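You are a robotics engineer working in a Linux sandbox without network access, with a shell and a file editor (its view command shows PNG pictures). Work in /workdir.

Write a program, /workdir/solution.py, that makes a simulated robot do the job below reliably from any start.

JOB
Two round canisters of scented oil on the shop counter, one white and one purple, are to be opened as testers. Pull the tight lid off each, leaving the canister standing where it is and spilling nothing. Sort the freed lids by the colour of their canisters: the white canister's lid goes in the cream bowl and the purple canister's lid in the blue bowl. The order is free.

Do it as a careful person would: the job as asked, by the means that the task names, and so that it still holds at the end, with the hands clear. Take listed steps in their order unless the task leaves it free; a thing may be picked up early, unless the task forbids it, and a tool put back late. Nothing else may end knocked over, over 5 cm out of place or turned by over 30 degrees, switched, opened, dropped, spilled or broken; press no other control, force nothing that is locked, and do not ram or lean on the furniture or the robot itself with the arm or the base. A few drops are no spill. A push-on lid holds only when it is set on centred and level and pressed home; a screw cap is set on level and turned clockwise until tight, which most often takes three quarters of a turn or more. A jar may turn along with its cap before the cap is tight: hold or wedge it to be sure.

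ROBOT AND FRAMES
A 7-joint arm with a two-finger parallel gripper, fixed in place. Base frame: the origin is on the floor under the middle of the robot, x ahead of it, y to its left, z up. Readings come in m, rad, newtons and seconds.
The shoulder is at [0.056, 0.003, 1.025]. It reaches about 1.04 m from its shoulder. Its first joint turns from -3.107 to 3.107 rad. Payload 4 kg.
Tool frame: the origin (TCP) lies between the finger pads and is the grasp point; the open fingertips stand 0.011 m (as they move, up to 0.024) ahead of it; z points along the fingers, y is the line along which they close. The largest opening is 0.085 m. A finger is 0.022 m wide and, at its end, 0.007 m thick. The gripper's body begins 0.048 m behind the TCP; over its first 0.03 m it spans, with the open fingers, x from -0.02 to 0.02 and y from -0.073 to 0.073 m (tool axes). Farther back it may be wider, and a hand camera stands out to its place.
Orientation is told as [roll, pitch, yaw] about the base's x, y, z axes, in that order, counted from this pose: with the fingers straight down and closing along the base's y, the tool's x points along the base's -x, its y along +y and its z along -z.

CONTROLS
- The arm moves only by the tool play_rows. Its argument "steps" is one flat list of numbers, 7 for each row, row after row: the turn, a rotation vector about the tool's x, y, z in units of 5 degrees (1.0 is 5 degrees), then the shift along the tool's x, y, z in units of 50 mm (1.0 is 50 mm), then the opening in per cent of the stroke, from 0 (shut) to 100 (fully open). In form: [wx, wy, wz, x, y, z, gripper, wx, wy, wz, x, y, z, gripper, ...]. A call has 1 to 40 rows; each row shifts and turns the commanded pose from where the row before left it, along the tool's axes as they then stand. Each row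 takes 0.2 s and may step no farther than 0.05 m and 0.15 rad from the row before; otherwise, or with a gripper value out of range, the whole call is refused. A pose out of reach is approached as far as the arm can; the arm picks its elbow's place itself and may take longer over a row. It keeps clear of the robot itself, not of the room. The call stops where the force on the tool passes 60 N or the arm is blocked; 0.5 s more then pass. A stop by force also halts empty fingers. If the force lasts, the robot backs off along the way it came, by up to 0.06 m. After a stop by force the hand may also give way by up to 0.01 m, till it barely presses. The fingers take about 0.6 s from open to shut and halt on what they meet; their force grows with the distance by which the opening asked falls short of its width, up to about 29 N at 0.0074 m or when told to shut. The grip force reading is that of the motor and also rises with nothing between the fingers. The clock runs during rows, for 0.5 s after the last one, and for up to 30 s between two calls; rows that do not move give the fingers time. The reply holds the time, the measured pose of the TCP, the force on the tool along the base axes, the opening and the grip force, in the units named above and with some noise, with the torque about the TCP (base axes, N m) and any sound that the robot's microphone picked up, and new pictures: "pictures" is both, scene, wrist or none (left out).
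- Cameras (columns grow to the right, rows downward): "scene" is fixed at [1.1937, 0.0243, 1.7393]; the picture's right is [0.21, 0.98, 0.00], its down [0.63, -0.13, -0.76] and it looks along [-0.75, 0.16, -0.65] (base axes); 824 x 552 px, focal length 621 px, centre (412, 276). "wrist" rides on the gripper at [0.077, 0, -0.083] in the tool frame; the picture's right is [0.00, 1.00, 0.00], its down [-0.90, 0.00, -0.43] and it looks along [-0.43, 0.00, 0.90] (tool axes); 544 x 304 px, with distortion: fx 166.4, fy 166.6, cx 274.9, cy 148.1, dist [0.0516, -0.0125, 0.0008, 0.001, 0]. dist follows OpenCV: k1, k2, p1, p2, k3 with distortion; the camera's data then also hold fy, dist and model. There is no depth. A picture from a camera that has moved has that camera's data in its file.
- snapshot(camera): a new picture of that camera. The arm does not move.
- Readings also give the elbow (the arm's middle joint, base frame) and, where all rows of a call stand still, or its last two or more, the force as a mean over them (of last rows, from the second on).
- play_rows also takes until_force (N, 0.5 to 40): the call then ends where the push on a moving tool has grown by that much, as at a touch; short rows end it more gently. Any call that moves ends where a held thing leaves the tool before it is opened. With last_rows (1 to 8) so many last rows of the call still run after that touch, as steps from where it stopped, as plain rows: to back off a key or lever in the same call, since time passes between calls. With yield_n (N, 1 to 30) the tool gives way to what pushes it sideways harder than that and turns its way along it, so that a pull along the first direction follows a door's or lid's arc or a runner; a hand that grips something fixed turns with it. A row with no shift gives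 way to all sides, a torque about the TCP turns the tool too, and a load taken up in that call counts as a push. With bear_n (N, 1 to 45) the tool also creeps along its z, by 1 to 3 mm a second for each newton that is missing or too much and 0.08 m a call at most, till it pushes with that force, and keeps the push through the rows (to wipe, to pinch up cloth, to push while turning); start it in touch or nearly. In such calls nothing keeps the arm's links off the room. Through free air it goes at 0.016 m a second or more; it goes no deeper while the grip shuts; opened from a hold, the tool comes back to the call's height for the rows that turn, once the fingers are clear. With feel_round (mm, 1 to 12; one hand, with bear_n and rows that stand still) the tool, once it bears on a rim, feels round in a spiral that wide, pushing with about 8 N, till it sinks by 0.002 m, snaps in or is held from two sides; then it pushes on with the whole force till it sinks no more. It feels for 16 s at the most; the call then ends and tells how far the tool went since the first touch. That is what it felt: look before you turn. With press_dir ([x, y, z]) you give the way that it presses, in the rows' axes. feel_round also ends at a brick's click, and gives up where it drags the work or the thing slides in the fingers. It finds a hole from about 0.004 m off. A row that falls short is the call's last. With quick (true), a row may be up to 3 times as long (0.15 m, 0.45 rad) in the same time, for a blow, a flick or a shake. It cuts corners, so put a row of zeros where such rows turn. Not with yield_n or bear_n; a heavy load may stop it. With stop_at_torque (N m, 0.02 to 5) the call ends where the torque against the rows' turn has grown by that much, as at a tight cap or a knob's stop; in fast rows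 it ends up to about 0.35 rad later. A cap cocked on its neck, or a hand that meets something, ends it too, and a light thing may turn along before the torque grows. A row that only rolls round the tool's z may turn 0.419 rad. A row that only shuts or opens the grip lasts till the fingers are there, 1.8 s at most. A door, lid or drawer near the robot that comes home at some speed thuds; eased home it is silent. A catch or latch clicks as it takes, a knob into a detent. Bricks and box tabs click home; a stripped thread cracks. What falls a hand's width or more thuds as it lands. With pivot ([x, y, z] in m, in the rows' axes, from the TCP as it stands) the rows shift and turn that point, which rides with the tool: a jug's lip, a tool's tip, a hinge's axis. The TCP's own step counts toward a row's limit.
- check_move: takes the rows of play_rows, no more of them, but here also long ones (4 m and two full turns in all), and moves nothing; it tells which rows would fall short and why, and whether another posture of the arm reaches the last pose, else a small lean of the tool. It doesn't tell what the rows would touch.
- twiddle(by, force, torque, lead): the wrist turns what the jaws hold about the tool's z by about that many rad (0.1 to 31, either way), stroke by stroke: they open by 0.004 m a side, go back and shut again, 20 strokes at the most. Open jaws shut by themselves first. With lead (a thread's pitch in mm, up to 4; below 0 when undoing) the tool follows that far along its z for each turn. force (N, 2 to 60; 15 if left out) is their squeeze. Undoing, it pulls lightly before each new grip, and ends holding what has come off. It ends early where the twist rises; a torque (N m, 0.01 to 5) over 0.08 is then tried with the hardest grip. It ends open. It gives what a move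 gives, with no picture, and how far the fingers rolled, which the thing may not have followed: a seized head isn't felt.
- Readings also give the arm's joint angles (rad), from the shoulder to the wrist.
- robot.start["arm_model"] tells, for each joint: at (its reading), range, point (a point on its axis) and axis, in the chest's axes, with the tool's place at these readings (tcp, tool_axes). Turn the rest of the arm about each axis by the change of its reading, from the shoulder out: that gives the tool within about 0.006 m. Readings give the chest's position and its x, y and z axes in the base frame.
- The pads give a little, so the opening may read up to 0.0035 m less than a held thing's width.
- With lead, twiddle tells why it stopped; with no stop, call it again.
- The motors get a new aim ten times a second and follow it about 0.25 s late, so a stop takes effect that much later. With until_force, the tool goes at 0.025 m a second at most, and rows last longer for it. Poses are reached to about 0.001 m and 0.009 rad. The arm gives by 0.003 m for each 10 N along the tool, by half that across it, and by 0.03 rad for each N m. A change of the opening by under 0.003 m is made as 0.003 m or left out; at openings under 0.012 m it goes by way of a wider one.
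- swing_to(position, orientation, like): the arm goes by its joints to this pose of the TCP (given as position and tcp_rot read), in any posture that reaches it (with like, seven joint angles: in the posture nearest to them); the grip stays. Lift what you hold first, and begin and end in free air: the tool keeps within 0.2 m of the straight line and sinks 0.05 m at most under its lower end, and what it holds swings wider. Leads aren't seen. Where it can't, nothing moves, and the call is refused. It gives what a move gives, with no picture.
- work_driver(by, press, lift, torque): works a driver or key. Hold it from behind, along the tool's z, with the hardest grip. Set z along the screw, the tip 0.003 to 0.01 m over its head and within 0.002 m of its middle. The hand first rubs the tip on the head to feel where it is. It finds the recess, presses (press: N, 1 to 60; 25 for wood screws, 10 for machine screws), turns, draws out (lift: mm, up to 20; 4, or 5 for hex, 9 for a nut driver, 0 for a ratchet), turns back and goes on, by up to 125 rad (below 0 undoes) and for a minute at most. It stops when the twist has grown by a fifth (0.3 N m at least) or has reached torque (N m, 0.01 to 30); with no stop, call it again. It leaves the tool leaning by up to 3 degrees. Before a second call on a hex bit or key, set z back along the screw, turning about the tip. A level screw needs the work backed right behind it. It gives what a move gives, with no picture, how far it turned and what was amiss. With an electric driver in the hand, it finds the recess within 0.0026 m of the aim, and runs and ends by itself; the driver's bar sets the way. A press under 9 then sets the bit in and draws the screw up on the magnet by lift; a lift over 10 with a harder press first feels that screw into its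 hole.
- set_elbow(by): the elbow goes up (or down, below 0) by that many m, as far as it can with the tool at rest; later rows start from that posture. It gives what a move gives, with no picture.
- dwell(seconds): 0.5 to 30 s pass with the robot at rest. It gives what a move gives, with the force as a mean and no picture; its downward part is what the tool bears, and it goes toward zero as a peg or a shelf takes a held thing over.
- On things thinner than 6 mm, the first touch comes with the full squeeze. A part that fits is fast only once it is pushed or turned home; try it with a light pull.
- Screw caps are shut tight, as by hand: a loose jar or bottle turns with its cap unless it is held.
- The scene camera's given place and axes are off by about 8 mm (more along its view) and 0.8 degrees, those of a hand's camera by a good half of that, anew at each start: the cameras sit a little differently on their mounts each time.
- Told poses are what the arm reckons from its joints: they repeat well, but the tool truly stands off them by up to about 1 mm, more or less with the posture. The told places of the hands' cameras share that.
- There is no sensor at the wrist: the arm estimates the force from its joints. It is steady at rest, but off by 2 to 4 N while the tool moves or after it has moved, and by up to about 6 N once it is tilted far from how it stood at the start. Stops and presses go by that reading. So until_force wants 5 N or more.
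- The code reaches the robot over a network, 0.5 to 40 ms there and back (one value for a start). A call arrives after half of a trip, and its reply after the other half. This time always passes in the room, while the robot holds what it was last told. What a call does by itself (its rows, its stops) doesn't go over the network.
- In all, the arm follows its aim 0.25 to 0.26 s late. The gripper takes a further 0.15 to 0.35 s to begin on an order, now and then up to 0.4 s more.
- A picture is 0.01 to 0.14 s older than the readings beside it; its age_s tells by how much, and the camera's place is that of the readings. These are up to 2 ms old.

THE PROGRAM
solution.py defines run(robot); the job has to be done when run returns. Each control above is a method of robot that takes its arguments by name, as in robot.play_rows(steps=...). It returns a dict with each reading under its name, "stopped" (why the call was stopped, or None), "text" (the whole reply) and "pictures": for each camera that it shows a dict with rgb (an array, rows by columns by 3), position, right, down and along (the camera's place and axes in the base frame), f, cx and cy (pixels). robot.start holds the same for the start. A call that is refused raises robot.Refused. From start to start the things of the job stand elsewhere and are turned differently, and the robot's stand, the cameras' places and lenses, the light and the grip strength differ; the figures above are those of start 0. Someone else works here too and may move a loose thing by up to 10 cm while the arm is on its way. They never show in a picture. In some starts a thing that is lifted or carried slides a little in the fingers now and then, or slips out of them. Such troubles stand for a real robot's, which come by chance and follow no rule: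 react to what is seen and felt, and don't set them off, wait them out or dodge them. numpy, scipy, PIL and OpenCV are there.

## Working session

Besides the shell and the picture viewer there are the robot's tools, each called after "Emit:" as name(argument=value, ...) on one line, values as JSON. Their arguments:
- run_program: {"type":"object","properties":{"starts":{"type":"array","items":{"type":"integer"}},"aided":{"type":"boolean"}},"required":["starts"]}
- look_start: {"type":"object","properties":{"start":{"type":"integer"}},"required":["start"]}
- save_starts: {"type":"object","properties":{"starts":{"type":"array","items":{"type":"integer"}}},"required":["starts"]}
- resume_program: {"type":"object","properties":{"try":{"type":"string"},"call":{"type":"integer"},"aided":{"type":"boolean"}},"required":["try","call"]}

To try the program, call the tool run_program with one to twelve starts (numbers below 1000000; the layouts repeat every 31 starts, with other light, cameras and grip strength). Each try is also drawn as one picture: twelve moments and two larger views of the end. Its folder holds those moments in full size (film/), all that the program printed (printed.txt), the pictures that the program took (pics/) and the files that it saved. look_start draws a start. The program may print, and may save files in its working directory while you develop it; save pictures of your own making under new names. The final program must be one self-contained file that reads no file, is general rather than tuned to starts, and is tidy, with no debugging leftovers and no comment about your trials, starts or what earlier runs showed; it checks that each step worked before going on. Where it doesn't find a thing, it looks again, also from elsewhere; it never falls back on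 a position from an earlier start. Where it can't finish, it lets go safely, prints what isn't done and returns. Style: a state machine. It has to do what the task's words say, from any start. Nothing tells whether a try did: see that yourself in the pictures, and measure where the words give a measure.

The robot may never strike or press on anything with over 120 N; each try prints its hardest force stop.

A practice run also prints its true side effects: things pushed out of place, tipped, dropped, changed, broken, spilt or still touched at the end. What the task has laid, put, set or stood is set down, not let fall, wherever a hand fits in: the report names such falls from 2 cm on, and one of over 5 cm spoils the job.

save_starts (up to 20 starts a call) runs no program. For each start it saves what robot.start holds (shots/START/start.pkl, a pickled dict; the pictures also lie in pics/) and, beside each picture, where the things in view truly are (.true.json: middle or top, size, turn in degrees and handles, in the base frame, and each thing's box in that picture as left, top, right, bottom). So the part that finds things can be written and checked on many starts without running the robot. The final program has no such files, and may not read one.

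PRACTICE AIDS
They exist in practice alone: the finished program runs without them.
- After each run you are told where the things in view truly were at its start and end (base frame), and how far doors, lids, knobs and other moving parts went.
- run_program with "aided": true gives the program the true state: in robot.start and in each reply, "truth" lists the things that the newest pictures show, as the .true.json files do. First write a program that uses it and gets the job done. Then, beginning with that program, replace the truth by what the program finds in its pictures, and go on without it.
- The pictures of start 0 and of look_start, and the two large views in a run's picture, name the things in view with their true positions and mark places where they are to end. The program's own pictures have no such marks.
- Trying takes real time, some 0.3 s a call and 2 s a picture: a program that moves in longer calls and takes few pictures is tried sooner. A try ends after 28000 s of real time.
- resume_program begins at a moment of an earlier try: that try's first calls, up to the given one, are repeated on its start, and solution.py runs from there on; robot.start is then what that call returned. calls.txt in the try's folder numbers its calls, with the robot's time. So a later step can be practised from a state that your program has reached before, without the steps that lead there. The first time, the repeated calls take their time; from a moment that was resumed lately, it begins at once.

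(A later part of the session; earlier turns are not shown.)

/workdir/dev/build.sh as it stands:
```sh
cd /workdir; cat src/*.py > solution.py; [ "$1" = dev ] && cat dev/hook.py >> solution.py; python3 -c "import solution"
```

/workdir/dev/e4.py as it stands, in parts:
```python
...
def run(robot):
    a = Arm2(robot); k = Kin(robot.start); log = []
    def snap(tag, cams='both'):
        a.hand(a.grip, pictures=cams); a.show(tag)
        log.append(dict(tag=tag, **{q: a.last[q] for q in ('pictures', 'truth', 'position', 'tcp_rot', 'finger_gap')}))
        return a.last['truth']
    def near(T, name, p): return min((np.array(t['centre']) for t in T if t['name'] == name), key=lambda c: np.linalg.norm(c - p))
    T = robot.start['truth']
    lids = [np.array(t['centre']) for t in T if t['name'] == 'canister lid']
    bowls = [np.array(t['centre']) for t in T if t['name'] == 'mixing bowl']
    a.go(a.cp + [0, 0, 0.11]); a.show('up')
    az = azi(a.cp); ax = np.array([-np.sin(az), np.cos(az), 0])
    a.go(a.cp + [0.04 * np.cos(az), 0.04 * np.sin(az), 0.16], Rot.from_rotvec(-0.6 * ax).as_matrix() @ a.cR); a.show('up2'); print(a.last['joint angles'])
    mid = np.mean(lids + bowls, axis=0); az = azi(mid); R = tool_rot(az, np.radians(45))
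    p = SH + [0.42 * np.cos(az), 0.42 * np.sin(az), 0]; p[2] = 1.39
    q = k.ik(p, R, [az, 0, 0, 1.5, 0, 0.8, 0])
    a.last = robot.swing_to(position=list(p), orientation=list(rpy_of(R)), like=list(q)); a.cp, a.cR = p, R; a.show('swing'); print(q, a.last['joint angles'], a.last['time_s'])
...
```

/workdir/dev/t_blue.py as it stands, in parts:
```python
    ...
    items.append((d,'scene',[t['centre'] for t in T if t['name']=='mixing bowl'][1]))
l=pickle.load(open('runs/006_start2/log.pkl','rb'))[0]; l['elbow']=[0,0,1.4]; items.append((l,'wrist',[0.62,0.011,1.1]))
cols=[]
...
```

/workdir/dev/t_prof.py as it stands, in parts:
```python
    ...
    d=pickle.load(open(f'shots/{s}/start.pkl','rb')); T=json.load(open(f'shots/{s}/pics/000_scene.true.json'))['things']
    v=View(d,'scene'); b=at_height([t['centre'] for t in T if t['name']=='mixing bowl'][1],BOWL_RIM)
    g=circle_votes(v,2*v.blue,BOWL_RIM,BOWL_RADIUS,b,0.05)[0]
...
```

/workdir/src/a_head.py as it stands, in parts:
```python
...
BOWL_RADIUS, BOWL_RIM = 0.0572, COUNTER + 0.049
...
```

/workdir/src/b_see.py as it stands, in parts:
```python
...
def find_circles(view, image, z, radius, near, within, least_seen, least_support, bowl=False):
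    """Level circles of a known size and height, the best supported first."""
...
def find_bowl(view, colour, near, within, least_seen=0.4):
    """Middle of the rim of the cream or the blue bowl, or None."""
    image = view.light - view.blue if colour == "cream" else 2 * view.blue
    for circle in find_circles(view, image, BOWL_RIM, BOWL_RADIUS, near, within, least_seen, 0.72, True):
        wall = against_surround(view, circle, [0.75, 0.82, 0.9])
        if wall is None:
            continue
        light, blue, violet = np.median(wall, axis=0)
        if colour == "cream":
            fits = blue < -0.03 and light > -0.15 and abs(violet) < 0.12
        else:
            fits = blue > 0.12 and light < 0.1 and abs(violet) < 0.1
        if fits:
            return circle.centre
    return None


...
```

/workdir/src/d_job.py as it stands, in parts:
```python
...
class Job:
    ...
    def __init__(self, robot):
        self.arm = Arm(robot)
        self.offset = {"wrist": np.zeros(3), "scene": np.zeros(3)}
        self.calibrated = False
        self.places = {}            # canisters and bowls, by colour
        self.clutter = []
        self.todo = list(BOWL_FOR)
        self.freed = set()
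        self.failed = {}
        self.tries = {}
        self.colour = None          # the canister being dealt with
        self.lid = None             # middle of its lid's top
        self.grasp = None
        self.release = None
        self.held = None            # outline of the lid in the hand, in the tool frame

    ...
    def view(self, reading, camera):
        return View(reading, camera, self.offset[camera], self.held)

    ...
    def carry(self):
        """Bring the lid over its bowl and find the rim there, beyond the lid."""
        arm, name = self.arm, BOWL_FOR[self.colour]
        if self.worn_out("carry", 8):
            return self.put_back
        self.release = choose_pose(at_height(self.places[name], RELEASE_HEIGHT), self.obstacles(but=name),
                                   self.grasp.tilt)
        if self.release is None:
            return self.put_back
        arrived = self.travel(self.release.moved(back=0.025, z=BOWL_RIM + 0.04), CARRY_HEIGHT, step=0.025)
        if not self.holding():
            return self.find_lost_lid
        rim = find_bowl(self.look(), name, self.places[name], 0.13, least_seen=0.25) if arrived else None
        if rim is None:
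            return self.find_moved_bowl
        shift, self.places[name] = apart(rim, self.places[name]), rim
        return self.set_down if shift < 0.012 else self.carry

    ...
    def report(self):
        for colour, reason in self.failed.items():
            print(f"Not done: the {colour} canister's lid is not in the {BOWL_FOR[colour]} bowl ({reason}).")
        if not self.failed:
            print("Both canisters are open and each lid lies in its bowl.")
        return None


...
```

```bash
cd /workdir; python3 - <<'E'
s=open('src/b_see.py').read()
s=s.replace('''    image = view.light - view.blue if colour == "cream" else 2 * view.blue
    for circle in find_circles(view, image, BOWL_RIM, BOWL_RADIUS, near, within, least_seen, 0.72, True):''','''    image, least_support = (view.light - view.blue, 0.8) if colour == "cream" else (2 * view.blue, 0.55)
    for circle in find_circles(view, image, BOWL_RIM, BOWL_RADIUS, near, within, least_seen, least_support, True):''')
s=s.replace("fits = blue > 0.12 and light < 0.1 and abs(violet) < 0.1","fits = np.mean(wall[:, 1] > 0.1) > 0.7 and light < 0.2 and abs(violet) < 0.1")
open('src/b_see.py','w').write(s)
E
cat > dev/rep.py <<'E'
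"""summary of logged runs: python3 dev/rep.py FIRST [LAST]"""
import sys,glob,pickle,numpy as np
def runs(a,b):
    return [d for d in sorted(glob.glob('runs/*')) if a<=int(d[5:8])<=b]
def truth_near(l,name,p):
    T=[t for t in l.get('truth',[]) if t['name']==name]
    return min(T,key=lambda t:np.hypot(*(np.array(t['centre'])-p)[:2]),default=None)
if __name__=='__main__':
  a=int(sys.argv[1]); b=int(sys.argv[2]) if len(sys.argv)>2 else 999
  for d in runs(a,b):
    try: L=pickle.load(open(d+'/log.pkl','rb'))
    except Exception as e: print(d,e); continue
    print('==',d[5:],open(d+'/trace.txt').read().strip()); o=[]; last=L[0]
    for l in L:
        if l.get('truth'): last=l
        for A in l.get('after',[]):
            mm=lambda v:np.round(np.array(v)*1000,1).tolist()
            if A['state']=='calibrate': o.append('off%s'%mm(A['off']['wrist']))
            if A['state']=='reach':
                t=truth_near(last,'canister lid',A['lid']); g=A['grasp']
                o.append('grasp(t%d s%d)'%(np.degrees(g[2]),np.degrees(g[1]-np.arctan2(g[0][1]-.003,g[0][0]-.056))))
                if t: o.append('e%s'%mm((A['lid']-t['centre'])[:2]))
            if A['state']=='set_down':
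                g=A['release']; t=truth_near(last,'mixing bowl',g[0])
                o.append('rel(t%d s%d)'%(np.degrees(g[2]),np.degrees(g[1]-np.arctan2(g[0][1]-.003,g[0][0]-.056))))
                if t: o.append('e%s'%mm((g[0]-t['centre'])[:2]))
    print('   ',*o, '|',open(d+'/printed.txt').read().strip()[-200:].replace('Both canisters are open and each lid lies in its bowl.','OK'))
E
sh dev/build.sh dev
```

```text
(no output)
```

Emit:
run_program(starts=[0,2,15], aided=true)

```text
start 0: the program ran to its end; ended at 202 s after 160 calls; force stops 0; side effects: none; picture: runs/008_start0/film.png
truly, at the start (base frame, m): lidded canister middle [0.699, 0.199, 1.128], turned -36.0 degrees; canister lid middle [0.699, 0.199, 1.173], turned -36.0 degrees; mixing bowl middle [0.73, -0.011, 1.104], turned -148.0 degrees; lidded canister middle [0.624, 0.385, 1.128], turned -49.0 degrees; canister lid middle [0.624, 0.385, 1.173], turned -49.0 degrees; mixing bowl middle [0.529, 0.132, 1.104], turned -15.0 degrees
truly, at the end (base frame, m): lidded canister middle [0.699, 0.199, 1.128], turned -36.0 degrees; canister lid middle [0.699, 0.199, 1.173], turned -36.0 degrees; mixing bowl middle [0.73, -0.011, 1.104], turned -148.0 degrees; lidded canister middle [0.624, 0.385, 1.128], turned -49.0 degrees; canister lid middle [0.624, 0.385, 1.173], turned -49.0 degrees; mixing bowl middle [0.529, 0.132, 1.104], turned -15.0 degrees; marker cap middle [0.438, 0.388, 1.206], turned 135.0 degrees; marker cap middle [0.419, 0.406, 1.206], turned 135.0 degrees; marker pen middle [0.419, 0.406, 1.151], turned 135.0 degrees; pen pot middle [0.427, 0.397, 1.135], turned 125.0 degrees; marker cap middle [0.403, 0.498, 1.27], turned 135.0 degrees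; marker cap middle [0.498, 0.469, 1.206], turned 135.0 degrees; marker cap middle [0.479, 0.488, 1.206], turned 135.0 degrees; marker pen middle [0.497, 0.469, 1.151], turned 135.0 degrees
Not done: the white canister's lid is not in the cream bowl (the hand could not be set round the lid).
Not done: the purple canister's lid is not in the blue bowl (the hand could not be set round the lid).

start 2: the program ran to its end; ended at 200 s after 151 calls; force stops 0; side effects: none; picture: runs/008_start2/film.png
truly, at the start (base frame, m): lidded canister middle [0.878, 0.157, 1.128], turned -114.0 degrees; canister lid middle [0.878, 0.157, 1.173], turned -114.0 degrees; mixing bowl middle [0.796, -0.109, 1.104], turned -27.0 degrees; lidded canister middle [0.706, 0.24, 1.128], turned -105.0 degrees; canister lid middle [0.706, 0.24, 1.173], turned -105.0 degrees; mixing bowl middle [0.62, 0.011, 1.104], turned -114.0 degrees; pen pot middle [0.599, 0.278, 1.135], turned 125.0 degrees; marker cap middle [0.609, 0.269, 1.206], turned 135.0 degrees; marker cap middle [0.591, 0.287, 1.206], turned 135.0 degrees; marker pen middle [0.669, 0.349, 1.151], turned 135.0 degrees; marker pen middle [0.584, 0.387, 1.183], turned 135.0 degrees; pen pot middle [0.659, 0.359, 1.129], turned 125.0 degrees; marker cap middle [0.669, 0.35, 1.206], turned 135.0 degrees; marker cap middle [0.651, 0.368, 1.206], turned 135.0 degrees; marker cap middle [0.576, 0.378, 1.27], turned 135.0 degrees; pen pot middle [0.59, 0.414, 1.129], turned 125.0 degrees
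truly, at the end (base frame, m): lidded canister middle [0.88, 0.157, 1.128], turned -115.0 degrees; canister lid middle [0.88, 0.157, 1.173], turned -114.0 degrees; mixing bowl middle [0.796, -0.109, 1.104], turned -27.0 degrees; lidded canister middle [0.706, 0.24, 1.128], turned -105.0 degrees; canister lid middle [0.706, 0.24, 1.173], turned -105.0 degrees; mixing bowl middle [0.62, 0.011, 1.104], turned -114.0 degrees; marker cap middle [0.609, 0.269, 1.206], turned 135.0 degrees; marker cap middle [0.591, 0.287, 1.206], turned 135.0 degrees; marker pen middle [0.609, 0.268, 1.151], turned 135.0 degrees; marker pen middle [0.59, 0.286, 1.151], turned 135.0 degrees; marker cap middle [0.576, 0.378, 1.27], turned 135.0 degrees; pen pot middle [0.599, 0.278, 1.135], turned 125.0 degrees; marker cap middle [0.669, 0.35, 1.206], turned 135.0 degrees; marker cap middle [0.651, 0.368, 1.206], turned 135.0 degrees; marker pen middle [0.584, 0.387, 1.183], turned 135.0 degrees; marker pen middle [0.669, 0.349, 1.151], turned 135.0 degrees
Not done: the purple canister's lid is not in the blue bowl (the hand could not be set round the lid).
Not done: the white canister's lid is not in the cream bowl (the lid would not come off).

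start 15: the program ran to its end; ended at 175 s after 123 calls; force stops 0; side effects: canister a/cap broken; picture: runs/008_start15/film.png
truly, at the start (base frame, m): lidded canister middle [0.441, 0.175, 1.128], turned -2.0 degrees; canister lid middle [0.441, 0.175, 1.173], turned -2.0 degrees; mixing bowl middle [0.596, 0.378, 1.104], turned 170.0 degrees; lidded canister middle [0.486, 0.025, 1.128], turned 139.0 degrees; canister lid middle [0.486, 0.025, 1.173], turned 139.0 degrees; mixing bowl middle [0.621, 0.127, 1.104], turned -99.0 degrees; marker pen middle [0.44, -0.266, 1.151], turned -90.0 degrees; pen pot middle [0.44, -0.254, 1.129], turned -100.0 degrees; tip cup middle [0.45, -0.352, 1.129], turned -90.0 degrees; marker cap middle [0.439, -0.266, 1.206], turned -90.0 degrees; marker pen middle [0.464, -0.24, 1.183], turned -90.0 degrees; marker pen middle [0.43, -0.178, 1.151], turned -90.0 degrees; pen pot middle [0.43, -0.166, 1.129], turned -100.0 degrees; marker cap middle [0.429, -0.178, 1.206], turned -90.0 degrees; marker pen middle [0.43, -0.152, 1.151], turned -90.0 degrees; marker cap middle [0.429, -0.152, 1.206], turned -90.0 degrees
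truly, at the end (base frame, m): lidded canister middle [0.439, 0.179, 1.128], turned 1.0 degrees; canister lid middle [4.5, -9.9, -59.986], turned -2.0 degrees; mixing bowl middle [0.596, 0.378, 1.104], turned 170.0 degrees; lidded canister middle [0.486, 0.025, 1.128], turned 139.0 degrees; canister lid middle [0.486, 0.025, 1.173], turned 139.0 degrees; mixing bowl middle [0.621, 0.127, 1.104], turned -99.0 degrees; marker cap middle [0.429, -0.152, 1.206], turned -90.0 degrees; marker cap middle [0.529, -0.137, 1.206], turned -90.0 degrees; marker cap middle [0.429, -0.178, 1.206], turned -90.0 degrees; marker cap middle [0.529, -0.163, 1.206], turned -90.0 degrees; marker pen middle [0.43, -0.152, 1.151], turned -90.0 degrees; small glass middle [0.48, 0.402, 1.119], turned -90.0 degrees; marker pen middle [0.53, -0.137, 1.151], turned -90.0 degrees; marker pen middle [0.43, -0.178, 1.151], turned -90.0 degrees; marker cap middle [0.475, -0.239, 1.27], turned -90.0 degrees; pen pot middle [0.43, -0.166, 1.129], turned -100.0 degrees
Not done: the white canister's lid is not in the cream bowl (the canister was not found again).
Not done: the purple canister's lid is not in the blue bowl (the hand could not be set round the lid).
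```

```bash
cd /workdir; python3 dev/rep.py 8
```

```text
== 008_start0 unfold:1 survey:3 choose:5 hover:5 calibrate:7 hover:13 reach:15 hover:17 reach:19 hover:24 reach:26 hover:31 reach:33 hover:38 reach:40 hover:42 reach:44 hover:49 reach:51 hover:53 reach:55 hover:57 reach:59 hover:61 reach:63 hover:68 reach:70 hover:75 choose:75 hover:75 reach:77 hover:82 reach:84 hover:89 reach:91 hover:96 reach:98 hover:103 reach:105 hover:110 reach:112 hover:117 reach:119 hover:124 reach:126 hover:131 reach:133 hover:138 reach:140 hover:145 reach:147 hover:152 reach:154 hover:159 choose:159 park:159 report:161
    off[0.4, -0.7, 2.1] grasp(t23 s0) e[-0.1, 0.0] grasp(t23 s0) e[-0.1, 0.5] grasp(t23 s0) e[-0.1, 0.2] grasp(t23 s0) e[0.0, 0.4] grasp(t23 s0) e[-0.1, 0.1] grasp(t23 s0) e[-0.1, 0.5] grasp(t23 s0) e[-0.1, -0.2] grasp(t23 s0) e[-0.1, -0.0] grasp(t23 s0) e[-0.1, -0.1] grasp(t23 s0) e[0.0, 0.4] grasp(t23 s0) e[-0.1, 0.4] grasp(t25 s0) e[0.5, -0.0] grasp(t25 s0) e[0.6, 0.1] grasp(t25 s0) e[0.7, 0.0] grasp(t25 s0) e[0.7, 0.1] grasp(t25 s0) e[0.6, 0.1] grasp(t25 s0) e[0.7, 0.1] grasp(t25 s0) e[0.7, 0.0] grasp(t25 s0) e[0.7, 0.0] grasp(t25 s0) e[0.5, -0.1] grasp(t25 s0) e[0.6, 0.1] grasp(t25 s0) e[0.5, 0.3] grasp(t25 s0) e[0.6, 0.1] | one: the white canister's lid is not in the cream bowl (the hand could not be set round the lid).
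Not done: the purple canister's lid is not in the blue bowl (the hand could not be set round the lid).
== 008_start15 unfold:1 survey:3 choose:5 hover:5 calibrate:7 hover:13 reach:15 grip:20[STOP#20(stopped in row 2: the held thing left the tool; the commanded pose is ) crash#20] hover:22 relocate:24 hover:26 relocate:28[REACH#36] choose:38 hover:38 reach:40 hover:45 reach:47 hover:52 reach:54 hover:59 reach:61 hover:66 reach:68 hover:73 reach:75 hover:80 reach:82 hover:87 reach:89 hover:94 reach:96 hover:101 reach:103 hover:108 reach:110 hover:115 reach:117 hover:122 choose:122 park:122 report:124
    off[8.1, -1.2, -2.7] grasp(t22 s0) e[0.7, 1.1] grasp(t22 s0) e[0.7, 0.8] grasp(t22 s0) e[0.8, 0.8] grasp(t22 s0) e[0.8, 0.9] grasp(t22 s0) e[0.7, 1.0] grasp(t22 s0) e[0.9, 0.8] grasp(t22 s0) e[0.7, 1.1] grasp(t22 s0) e[0.7, 0.7] grasp(t22 s0) e[0.8, 0.9] grasp(t22 s0) e[0.8, 0.8] grasp(t22 s0) e[1.0, 0.9] grasp(t22 s0) e[0.7, 0.8] grasp(t22 s0) e[0.8, 0.8] | Not done: the white canister's lid is not in the cream bowl (the canister was not found again).
Not done: the purple canister's lid is not in the blue bowl (the hand could not be set round the lid).
== 008_start2 unfold:1 survey:3 choose:5 hover:5 calibrate:7 hover:13 reach:15 hover:20 reach:22 hover:27 reach:29 hover:34 reach:36 hover:41 reach:43 hover:48 reach:50 hover:55 reach:57 hover:62 reach:64 hover:69 reach:71 hover:76 reach:78 hover:83 reach:85 hover:90 choose:90 hover:90 reach:92 grip:97 pry:98 let_go:109 hover:110 reach:112 grip:117 pry:118 let_go:129 hover:130 reach:132 grip:137 pry:138 let_go:149 choose:150 park:150 report:152
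    off[-0.3, -4.1, 0.3] grasp(t26 s0) e[0.0, 0.8] grasp(t26 s0) e[-0.2, 1.1] grasp(t26 s0) e[-0.1, 1.0] grasp(t26 s0) e[-0.0, 1.0] grasp(t26 s0) e[-0.2, 1.0] grasp(t26 s0) e[-0.2, 1.0] grasp(t26 s0) e[-0.1, 0.8] grasp(t26 s0) e[0.1, 0.9] grasp(t26 s0) e[0.0, 0.7] grasp(t26 s0) e[-0.1, 0.8] grasp(t26 s0) e[-0.0, 1.0] grasp(t48 s0) e[0.7, 0.3] grasp(t48 s0) e[0.0, 0.9] grasp(t48 s0) e[0.9, 0.8] | Not done: the purple canister's lid is not in the blue bowl (the hand could not be set round the lid).
Not done: the white canister's lid is not in the cream bowl (the lid would not come off).
```

```bash
cd /workdir && ls . src dev runs && wc -l src/*.py && cat src/a_head.py
```

```text
.:
dev
dev_sheet.py
pics
runs
shots
solution.py
src
start0

dev:
base.py
build.sh
col.py
e1.py
e2.py
e3.py
e4.py
e5.py
hand.py
hook.py
rep.py
t_blue.py
t_prof.py
t_scene.py

runs:
003_start0
004_start0
005_start0
006_start2
007_start2
008_start0
008_start15
008_start2

src:
a_head.py
b_see.py
c_move.py
d_job.py
   99 src/a_head.py
  256 src/b_see.py
  153 src/c_move.py
  367 src/d_job.py
  875 total
"""Open the two oil canisters and sort their lids into the two bowls.

A straight pull lifts a canister along with its tight lid, so the lid is rocked
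from side to side against the standing canister until it pops, and only then lifted.
Things are found as level circles of known size (lid tops, necks, bowl rims) in the
pictures of both cameras.  The job itself is the state machine `Job`.
"""
import itertools
from dataclasses import dataclass

import cv2
import numpy as np
from scipy.spatial.transform import Rotation

# The shop's things (m).
COUNTER = 1.079
LID_RADIUS, LID_HEIGHT = 0.038, 0.028
LID_TOP = COUNTER + 0.108
NECK_RADIUS, NECK_TOP = 0.034, COUNTER + 0.097
BOWL_RADIUS, BOWL_RIM = 0.0572, COUNTER + 0.049
LID_TOP_IN_BOWL = COUNTER + 0.045
CLUTTER_TOP = COUNTER + 0.155
BOWL_FOR = {"white": "cream", "purple": "blue"}

# The robot (m).
SHOULDER = np.array([0.056, 0.003, 1.025])
UPPER_ARM, FOREARM, WRIST_TO_TCP = 0.421, 0.314, 0.31
WRIST_REACH = 0.718
STROKE = 0.085
UP = np.array([0.0, 0.0, 1.0])
FINGERS_DOWN = np.diag([-1.0, 1.0, -1.0])


# ---------------------------------------------------------------- geometry

def turn(vector):
    return Rotation.from_rotvec(vector).as_matrix()


def heading(azimuth):
    return np.array([np.cos(azimuth), np.sin(azimuth), 0.0])


def bearing(point):
    """Azimuth of a point as seen from the shoulder."""
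    return np.arctan2(point[1] - SHOULDER[1], point[0] - SHOULDER[0])


def at_height(point, z):
    return np.array([point[0], point[1], z])


def apart(a, b):
    """Level distance between two points."""
    return np.hypot(a[0] - b[0], a[1] - b[1])


def ring(centre, radius, angles):
    """Points of level circles, indexed by (radius..., angle, xyz)."""
    spokes = np.stack([np.cos(angles), np.sin(angles), np.zeros_like(angles)], -1)
    return centre + np.asarray(radius)[..., None, None] * spokes


def tool_axes(azimuth, tilt):
    """Fingers tilted from straight down towards an azimuth, closing level, camera on top."""
    z = np.sin(tilt) * heading(azimuth) - np.cos(tilt) * UP
    x = np.cos(tilt) * heading(azimuth) + np.sin(tilt) * UP
    return np.column_stack([x, np.cross(z, x), z])


def box(x, y, z, spacing=np.inf):
    """Corners of a box, or a lattice through it when a spacing is given."""
    sides = [np.linspace(a, b, 2 + int(abs(b - a) / spacing)) for a, b in (x, y, z)]
    return np.array(list(itertools.product(*sides)))


def finger_boxes(gap, spacing=np.inf):
    """The parts of the hand that its own camera sees, in the tool frame."""
    half = gap / 2
    boxes = [box((-0.02, 0.02), (-0.04, 0.04), (-0.078, -0.05), spacing)]
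    for side in (-1, 1):
        boxes += [box((-0.011, 0.011), (side * half, side * (half + 0.011)), (-0.027, 0.013), spacing),
                  box((-0.014, 0.014), (side * half, side * (half + 0.024)), (-0.045, -0.02), spacing),
                  box((-0.02, 0.02), (side * 0.03, side * 0.075), (-0.078, -0.036), spacing)]
    return boxes


def wrist_boxes(spacing=np.inf):
    """The rest of the hand, in the tool frame: body, plug, cameras and wrist."""
    return [box((-0.036, 0.036), (-0.06, 0.06), (-0.1, -0.078), spacing),
            box((-0.065, -0.035), (-0.02, 0.02), (-0.135, -0.09), spacing),
            box((0.035, 0.1), (-0.047, 0.047), (-0.175, -0.078), spacing),
            box((-0.042, 0.042), (-0.042, 0.042), (-0.35, -0.1), spacing)]


def pose_of(reading):
    axes = Rotation.from_euler("xyz", reading["tcp_rot"]).as_matrix() @ FINGERS_DOWN
    return np.array(reading["position"]), axes
```

```bash
cd /workdir && cat src/b_see.py
```

```text
# ---------------------------------------------------------------- seeing

class View:
    """One picture with its camera, and a mask of what the robot leaves in sight."""

    def __init__(self, reading, camera, offset=np.zeros(3), held=None):
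        """`offset` corrects the camera's place (tool frame for the wrist camera, else base
        frame); `held` are points of a thing in the hand, in the tool frame."""
        picture = reading["pictures"][camera]
        tcp, axes = pose_of(reading)
        self.camera = camera
        self.origin = picture["position"] + (axes @ offset if camera == "wrist" else offset)
        self.axes = np.column_stack([picture["right"], picture["down"], picture["along"]])
        self.focal = np.array([picture["f"], picture.get("fy", picture["f"])])
        self.middle = np.array([picture["cx"], picture["cy"]]) - 0.5
        self.dist = picture.get("dist", np.zeros(5))

        logs = np.log(cv2.GaussianBlur(picture["rgb"].astype(np.float32), (0, 0), 0.7) + 8)
        red, green, blue = cv2.split(logs)
        self.light = (red + green + blue) / 3
        self.blue = blue - red
        self.violet = (red + blue) / 2 - green

        solids = finger_boxes(reading["finger_gap"]) + ([] if held is None else [held])
        if camera == "scene":
            solids += wrist_boxes()
        solids = [tcp + solid @ axes.T for solid in solids]
        if camera == "scene":
            joints = [SHOULDER + 0.15 * UP, np.array(reading["elbow"]), tcp - WRIST_TO_TCP * axes[:, 2]]
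            cube = box(*[(-0.04, 0.04)] * 3)
            solids += [np.vstack([a + cube, b + cube]) for a, b in zip(joints, joints[1:])]
        covered = np.zeros(self.light.shape, np.uint8)
        for solid in solids:
            pixels = np.clip(self.project(solid), -4000, 4000).round().astype(np.int32)
            cv2.fillConvexPoly(covered, cv2.convexHull(pixels), 1)
        covered[[0, -1], :] = covered[:, [0, -1]] = 1
        self.open = 1 - cv2.dilate(covered, np.ones((5, 5), np.uint8)).astype(np.float32)

    def project(self, points):
        local = (points - self.origin) @ self.axes
        depth = np.maximum(local[..., 2], 1e-3)
        x, y = local[..., 0] / depth, local[..., 1] / depth
        k1, k2, p1, p2, k3 = self.dist
        r2 = np.minimum(x * x + y * y, 4.0)
        xc, yc = np.clip(x, -2, 2), np.clip(y, -2, 2)
        radial = 1 + r2 * (k1 + r2 * (k2 + r2 * k3))
        u = x * radial + 2 * p1 * xc * yc + p2 * (r2 + 2 * xc * xc)
        v = y * radial + 2 * p2 * xc * yc + p1 * (r2 + 2 * yc * yc)
        return np.stack([u, v], -1) * self.focal + self.middle

    def sample(self, points, *images):
        """Values of the images at a 2-D array of points, and whether each point is in sight."""
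        pixels = np.clip(self.project(points), -10, 10000).astype(np.float32)
        values = [cv2.remap(image, pixels, None, cv2.INTER_LINEAR, borderMode=cv2.BORDER_REPLICATE)
                  for image in images + (self.open,)]
        return values[:-1] + [values[-1] > 0.99]

    def colour(self, points):
        """Rows of (light, blue, violet) at those of the points that are in sight."""
        *values, seen = self.sample(points, self.light, self.blue, self.violet)
        return np.stack(values, -1)[seen]

    def pixel_size(self, point):
        return (point - self.origin) @ self.axes[:, 2] / self.focal[0]

    def facing(self, point):
        """Azimuth from a point to the camera."""
        return np.arctan2(self.origin[1] - point[1], self.origin[0] - point[0])


@dataclass
class Circle:
    centre: np.ndarray
    radius: float
    seen: float      # share of the circle that is in sight
    support: float   # share of that part along which the picture has an edge


ANGLES = np.linspace(0, 2 * np.pi, 90, endpoint=False)


def is_outline(view, point, outwards):
    """Whether a bowl's rim stands against the background here; elsewhere its outer wall shows below it."""
    sight = view.origin - point
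    return np.sum(outwards[..., :2] * sight[..., :2], axis=-1) < 0.35 * sight[..., 2]


def circle_votes(view, image, z, radius, near, within, bowl):
    """Likely centres of level circles at height z inside which the image is higher."""
    cell = 0.003
    steps = np.arange(-within - 1.3 * radius, within + 1.3 * radius, cell)
    dx, dy = np.meshgrid(steps, steps)
    grid = np.stack([near[0] + dx, near[1] + dy, np.full_like(dx, z)], -1)
    flat, seen = view.sample(grid, image)
    flat = cv2.GaussianBlur(flat, (0, 0), 0.7)
    gy, gx = np.gradient(flat)
    slope = np.hypot(gx, gy) + 1e-6
    weight = seen / (slope + 0.015)
    if bowl:
        weight *= is_outline(view, grid, -np.stack([gx, gy], -1) / slope[..., None])

    span = np.arange(-int(radius / cell) - 3, int(radius / cell) + 4) * cell
    kx, ky = np.meshgrid(span, span)
    kr = np.hypot(kx, ky) + 1e-9
    band = np.exp(-0.5 * ((kr - radius) / (0.6 * cell)) ** 2)
    band /= band.sum()

    def spread(values, kernel):
        return cv2.filter2D(values.astype(np.float32), -1, kernel.astype(np.float32))

    votes = -spread(gx * weight, band * kx / kr) - spread(gy * weight, band * ky / kr)
    votes /= np.sqrt(np.maximum(spread(seen, band), 0.3))
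    votes[np.hypot(dx, dy) > within] = 0
    peaks = (votes > 0.22) & (votes >= cv2.dilate(votes, np.ones((7, 7), np.uint8)))
    return grid[peaks][np.argsort(-votes[peaks])[:12]]


def fit_circle(view, image, centre, radius, bowl):
    """Fit a level circle to the edges near a guess, or return None."""
    pixel = view.pixel_size(centre)
    spokes = ring(np.zeros(3), 1.0, ANGLES)
    outline = is_outline(view, centre + radius * spokes, spokes) if bowl else True
    give = 1.0 if bowl else 2.0
    centre, size = centre.copy(), radius
    tolerance = max(0.7 * pixel, 0.0016 if bowl else 0.0011)
    for window in tolerance * np.array([4.5, 3.0, 2.0, 2.0]):
        offsets = np.linspace(-window, window, 41)
        values, seen = view.sample(ring(centre, size + offsets, ANGLES), image)
        values = cv2.GaussianBlur(values, (1, 9), 0, sigmaY=2.0)
        fall = -np.gradient(values, offsets, axis=0) * pixel
        best = np.argmax(fall, axis=0)
        seen = seen[12:-8].all(axis=0) & outline
        edged = seen & (fall.max(axis=0) > 0.012) & (best > 1) & (best < len(offsets) - 2)
        if edged.sum() < 12:
            return None
        design = np.column_stack([spokes[edged, :2], np.ones(edged.sum())])
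        found, step = offsets[best[edged]], np.zeros(3)
        for _ in range(6):
            weight = 1 / (1 + ((found - design @ step) / (0.6 * tolerance)) ** 2)
            step = np.linalg.lstsq(
                np.vstack([design * weight[:, None], [0, 0, 1 / give]]),
                np.append(found * weight, (radius - size) / give), rcond=None)[0]
        centre[:2] += step[:2]
        size += step[2]
    close = np.abs(found - design @ step) < tolerance
    return Circle(centre, size, seen.mean(), close.sum() / seen.sum())


def find_circles(view, image, z, radius, near, within, least_seen, least_support, bowl=False):
    """Level circles of a known size and height, the best supported first."""
    circles = []
    for guess in circle_votes(view, image, z, radius, near, within, bowl):
        circle = fit_circle(view, image, guess, radius, bowl)
        if (circle and circle.seen >= least_seen and circle.support >= least_support
                and abs(circle.radius - radius) < 0.05 * radius + 0.4 * view.pixel_size(guess)):
            circles.append(circle)
    circles.sort(key=lambda c: -c.support * np.sqrt(c.seen))
    return [c for i, c in enumerate(circles)
            if all(apart(c.centre, better.centre) > radius for better in circles[:i])]


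def against_surround(view, circle, inner):
    """Colours at some shares of a circle's radius, less the median colour beyond the circle."""
    far_side = view.facing(circle.centre) + np.pi + np.linspace(-2.0, 2.0, 40)
    inside = view.colour(ring(circle.centre, circle.radius * np.array(inner), ANGLES))
    outside = view.colour(ring(circle.centre, circle.radius * np.array([1.15, 1.3, 1.5]), far_side))
    if min(len(inside), len(outside)) < 10:
        return None
    return inside - np.median(outside, axis=0)


def find_lids(view, z, near, within):
    """Plain white discs of a lid's size at height z."""
    lids = []
    brightest = np.percentile(view.light, 99.8)
    for circle in find_circles(view, view.light, z, LID_RADIUS, near, within, 0.5, 0.72):
        face = view.colour(ring(circle.centre, circle.radius * np.linspace(0.1, 0.8, 6), ANGLES))
        if len(face) < 100:
            continue
        low, middle, high = np.percentile(face[:, 0], [10, 50, 90])
        if middle > brightest - 0.4 and high - low < 0.25:
            lids.append(circle)
    return lids


def body_colour(view, centre):
    """'purple' or 'white' for the canister under a point, or None if too little of it shows."""
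    if apart(view.origin, centre) < 2 * LID_RADIUS:
        return None
    angles = view.facing(centre) + np.linspace(-0.9, 0.9, 15)
    wall = np.stack([ring(at_height(centre, COUNTER + height), LID_RADIUS, angles)
                     for height in np.linspace(0.015, 0.07, 10)])
    colours = view.colour(wall)
    if len(colours) < 40:
        return None
    purple = np.mean(colours[:, 2] > 0.1)
    return "purple" if purple > 0.25 else "white" if purple < 0.1 else None


def find_canisters(view, near, within):
    """Lid tops of the closed canisters, by the canisters' colours."""
    found = {}
    for lid in find_lids(view, LID_TOP, near, within):
        found.setdefault(body_colour(view, lid.centre), lid.centre)
    found.pop(None, None)
    return found


def find_bowl(view, colour, near, within, least_seen=0.4):
    """Middle of the rim of the cream or the blue bowl, or None."""
    image, least_support = (view.light - view.blue, 0.8) if colour == "cream" else (2 * view.blue, 0.55)
    for circle in find_circles(view, image, BOWL_RIM, BOWL_RADIUS, near, within, least_seen, least_support, True):
        wall = against_surround(view, circle, [0.75, 0.82, 0.9])
        if wall is None:
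            continue
        light, blue, violet = np.median(wall, axis=0)
        if colour == "cream":
            fits = blue < -0.03 and light > -0.15 and abs(violet) < 0.12
        else:
            fits = np.mean(wall[:, 1] > 0.1) > 0.7 and light < 0.2 and abs(violet) < 0.1
        if fits:
            return circle.centre
    return None


def find_clutter(views, things):
    """Places at which every camera sees something tall and vividly coloured, the job's things aside."""
    dx, dy = np.meshgrid(np.arange(-1.0, 1.0, 0.0125), np.arange(-1.0, 1.0, 0.0125))
    grid = SHOULDER + np.stack([dx, dy, np.zeros_like(dx)], -1)
    possible = np.ones(dx.shape, bool)
    witnesses = np.zeros(dx.shape)
    for view in views:
        vivid = cv2.dilate((view.blue < -0.5).astype(np.float32), np.ones((3, 3), np.uint8))
        for height in (0.02, 0.05, 0.08):
            grid[..., 2] = COUNTER + height
            value, seen = view.sample(grid, vivid)
            possible &= ~seen | (value > 0.5)
            witnesses += seen
    places = grid[possible & (witnesses >= 3 * len(views) - 2)]
    return [place for place in places if all(apart(place, thing) > 0.05 for thing in things)]


def canister_rose(before, after, centre):
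    """Whether the foot of a canister moved between two pictures of the scene camera."""
    angles = before.facing(centre) + np.linspace(-0.8, 0.8, 15)
    foot = np.stack([ring(at_height(centre, COUNTER + height), LID_RADIUS, angles)
                     for height in np.linspace(-0.012, 0.024, 19)])
    old, seen_before = before.sample(foot, before.light)
    new, seen_after = after.sample(foot, after.light)
    seen = seen_before & seen_after
    if seen.mean() < 0.4:
        return False
    change = (new - old)[seen]
    return np.percentile(np.abs(change - np.median(change)), 85) > 0.15
```

```bash
cd /workdir && cat src/c_move.py
```

```text
# ---------------------------------------------------------------- moving

@dataclass
class Pose:
    position: np.ndarray
    azimuth: float
    tilt: float

    @property
    def axes(self):
        return tool_axes(self.azimuth, self.tilt)

    def reachable(self):
        """Whether the arm gets there with its elbow up and its wrist joint in range."""
        axes = self.axes
        wrist = self.position - WRIST_TO_TCP * axes[:, 2]
        span = np.linalg.norm(wrist - SHOULDER)
        if not 0.3 < span < WRIST_REACH:
            return False
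        rise = (np.arcsin((wrist[2] - SHOULDER[2]) / span)
                - np.arccos((span ** 2 + FOREARM ** 2 - UPPER_ARM ** 2) / (2 * span * FOREARM)))
        forearm = np.cos(rise) * heading(bearing(wrist)) + np.sin(rise) * UP
        return forearm @ axes[:, 2] > np.cos(1.9)

    def moved(self, back=0.0, z=None):
        """The pose drawn back and set to a height, tilted further if the reach needs it."""
        position = self.position - back * heading(self.azimuth)
        pose = Pose(position if z is None else at_height(position, z), self.azimuth, self.tilt)
        while not pose.reachable() and pose.tilt < np.radians(75):
            pose.tilt += np.radians(1)
        return pose


HAND_POINTS = np.vstack(finger_boxes(STROKE, 0.015) + wrist_boxes(0.025))


def clearance(position, axes, obstacles, held=None):
    """Least distance of the hand from upright cylinders, given as rows of (x, y, radius, top)."""
    points = position + (HAND_POINTS if held is None else np.vstack([HAND_POINTS, held])) @ axes.T
    points = points[points[:, 2] < obstacles[:, 3].max() + 0.05]
    if not len(points):
        return 0.05
    beside = np.linalg.norm(points[:, None, :2] - obstacles[:, :2], axis=-1) - obstacles[:, 2]
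    above = points[:, None, 2] - obstacles[:, 3]
    outside = np.hypot(np.maximum(beside, 0), np.maximum(above, 0))
    return np.where(outside > 0, outside, np.maximum(beside, above)).min()


def choose_pose(position, obstacles, tilt, held=None):
    """The reachable pose at a point that keeps the hand clearest, with a tilt near the one wished."""
    best, least = None, np.inf
    for swivel in np.radians(np.arange(-90, 91, 10)):
        upright = Pose(position, bearing(position) + swivel, tilt)
        pose = Pose(position, upright.azimuth, upright.moved(z=position[2] + 0.015).tilt)
        if not pose.reachable() or pose.tilt > np.radians(65):
            continue
        room = clearance(pose.position, pose.axes, obstacles, held)
        cost = -100 * min(room, 0.025) - 200 * min(room, 0.008) + 0.6 * abs(swivel) + 2 * (pose.tilt - tilt)
        if cost < least:
            best, least = pose, cost
    return best


def between(start, end, step, twist):
    """Evenly spaced (position, axes) pairs after `start`, up to `end`."""
    shift = end[0] - start[0]
    spin = Rotation.from_matrix(start[1].T @ end[1]).as_rotvec()
    count = int(max(1, np.ceil(np.linalg.norm(shift) / step), np.ceil(np.linalg.norm(spin) / twist)))
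    return [(start[0] + shift * k / count, start[1] @ turn(spin * k / count)) for k in range(1, count + 1)]


class Arm:
    """The robot's controls, in base-frame poses.  Rows count from the pose last commanded."""

    def __init__(self, robot):
        self.robot = robot
        self.reading = robot.start
        self.position, self.axes = pose_of(robot.start)
        self.opening = 100.0
        self.popped = False

    @property
    def gap(self):
        return self.reading["finger_gap"]

    @property
    def pose(self):
        x, _, z = self.axes.T
        forward = x + z
        return Pose(self.position, np.arctan2(forward[1], forward[0]), np.arccos(min(-z[2], 1.0)))

    def _note(self, reply):
        """Take in a reply; return whether the call ran to its end."""
        self.reading = reply
        self.popped |= "pop" in str(reply.get("heard", ""))
        position, axes = pose_of(reply)
        complete = not (reply["stopped"] or "out of reach" in reply["text"]
                        or np.linalg.norm(position - self.position) > 0.015)
        if not complete:
            self.position, self.axes = position, axes
        return complete

    def move(self, *goals, step=0.03, twist=0.12, **options):
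        """Go through Poses or (position, axes) pairs in straight lines; return whether it got there."""
        path = [(self.position, self.axes)]
        for goal in goals:
            path += between(path[-1], (goal.position, goal.axes) if isinstance(goal, Pose) else goal, step, twist)
        for first in range(0, len(path) - 1, 40):
            part = path[first:first + 41]
            rows = [[*Rotation.from_matrix(axes.T @ next_axes).as_rotvec() / np.radians(5),
                     *axes.T @ (next_position - position) / 0.05, self.opening]
                    for (position, axes), (next_position, next_axes) in zip(part, part[1:])]
            self.position, self.axes = part[-1]
            if not self._note(self.robot.play_rows(steps=np.ravel(rows).tolist(), **options)):
                return False
        return True

    def rise(self, by, **options):
        return self.move((self.position + by * UP, self.axes), **options)

    def stand(self, rows=1, **options):
        self._note(self.robot.play_rows(steps=[0, 0, 0, 0, 0, 0, self.opening] * rows, **options))
        return self.reading

    def set_gap(self, gap):
        self.opening = 100 * gap / STROKE
        self.stand(2)

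    def picture(self, cameras):
        """New pictures, taken at rest.  In free air the commanded place is also set right."""
        reading = self.stand(pictures=cameras)
        position = np.array(reading["position"])
        if np.linalg.norm(position - self.position) > 0.0015:
            self.position = position
        return reading

    def swing(self, pose):
        """Go to a pose by the joints, ending with the elbow up and the wrist unwound."""
        orientation = Rotation.from_matrix(pose.axes @ FINGERS_DOWN).as_euler("xyz")
        try:
            reply = self.robot.swing_to(position=pose.position.tolist(), orientation=orientation.tolist(),
                                        like=[float(pose.azimuth), -0.15, 0.0, 1.2, 0.0, 1.35, 0.0])
        except self.robot.Refused:
            return False
        self.position, self.axes = pose.position, pose.axes
        return self._note(reply)

    def unwind(self):
        """Roll the tool about its own axis until the last joint is at mid-range."""
        angle = self.reading["joint angles"][6]
        return self.move(*[(self.position, self.axes @ turn([0, 0, angle * share])) for share in (0.5, 1.0)])
```

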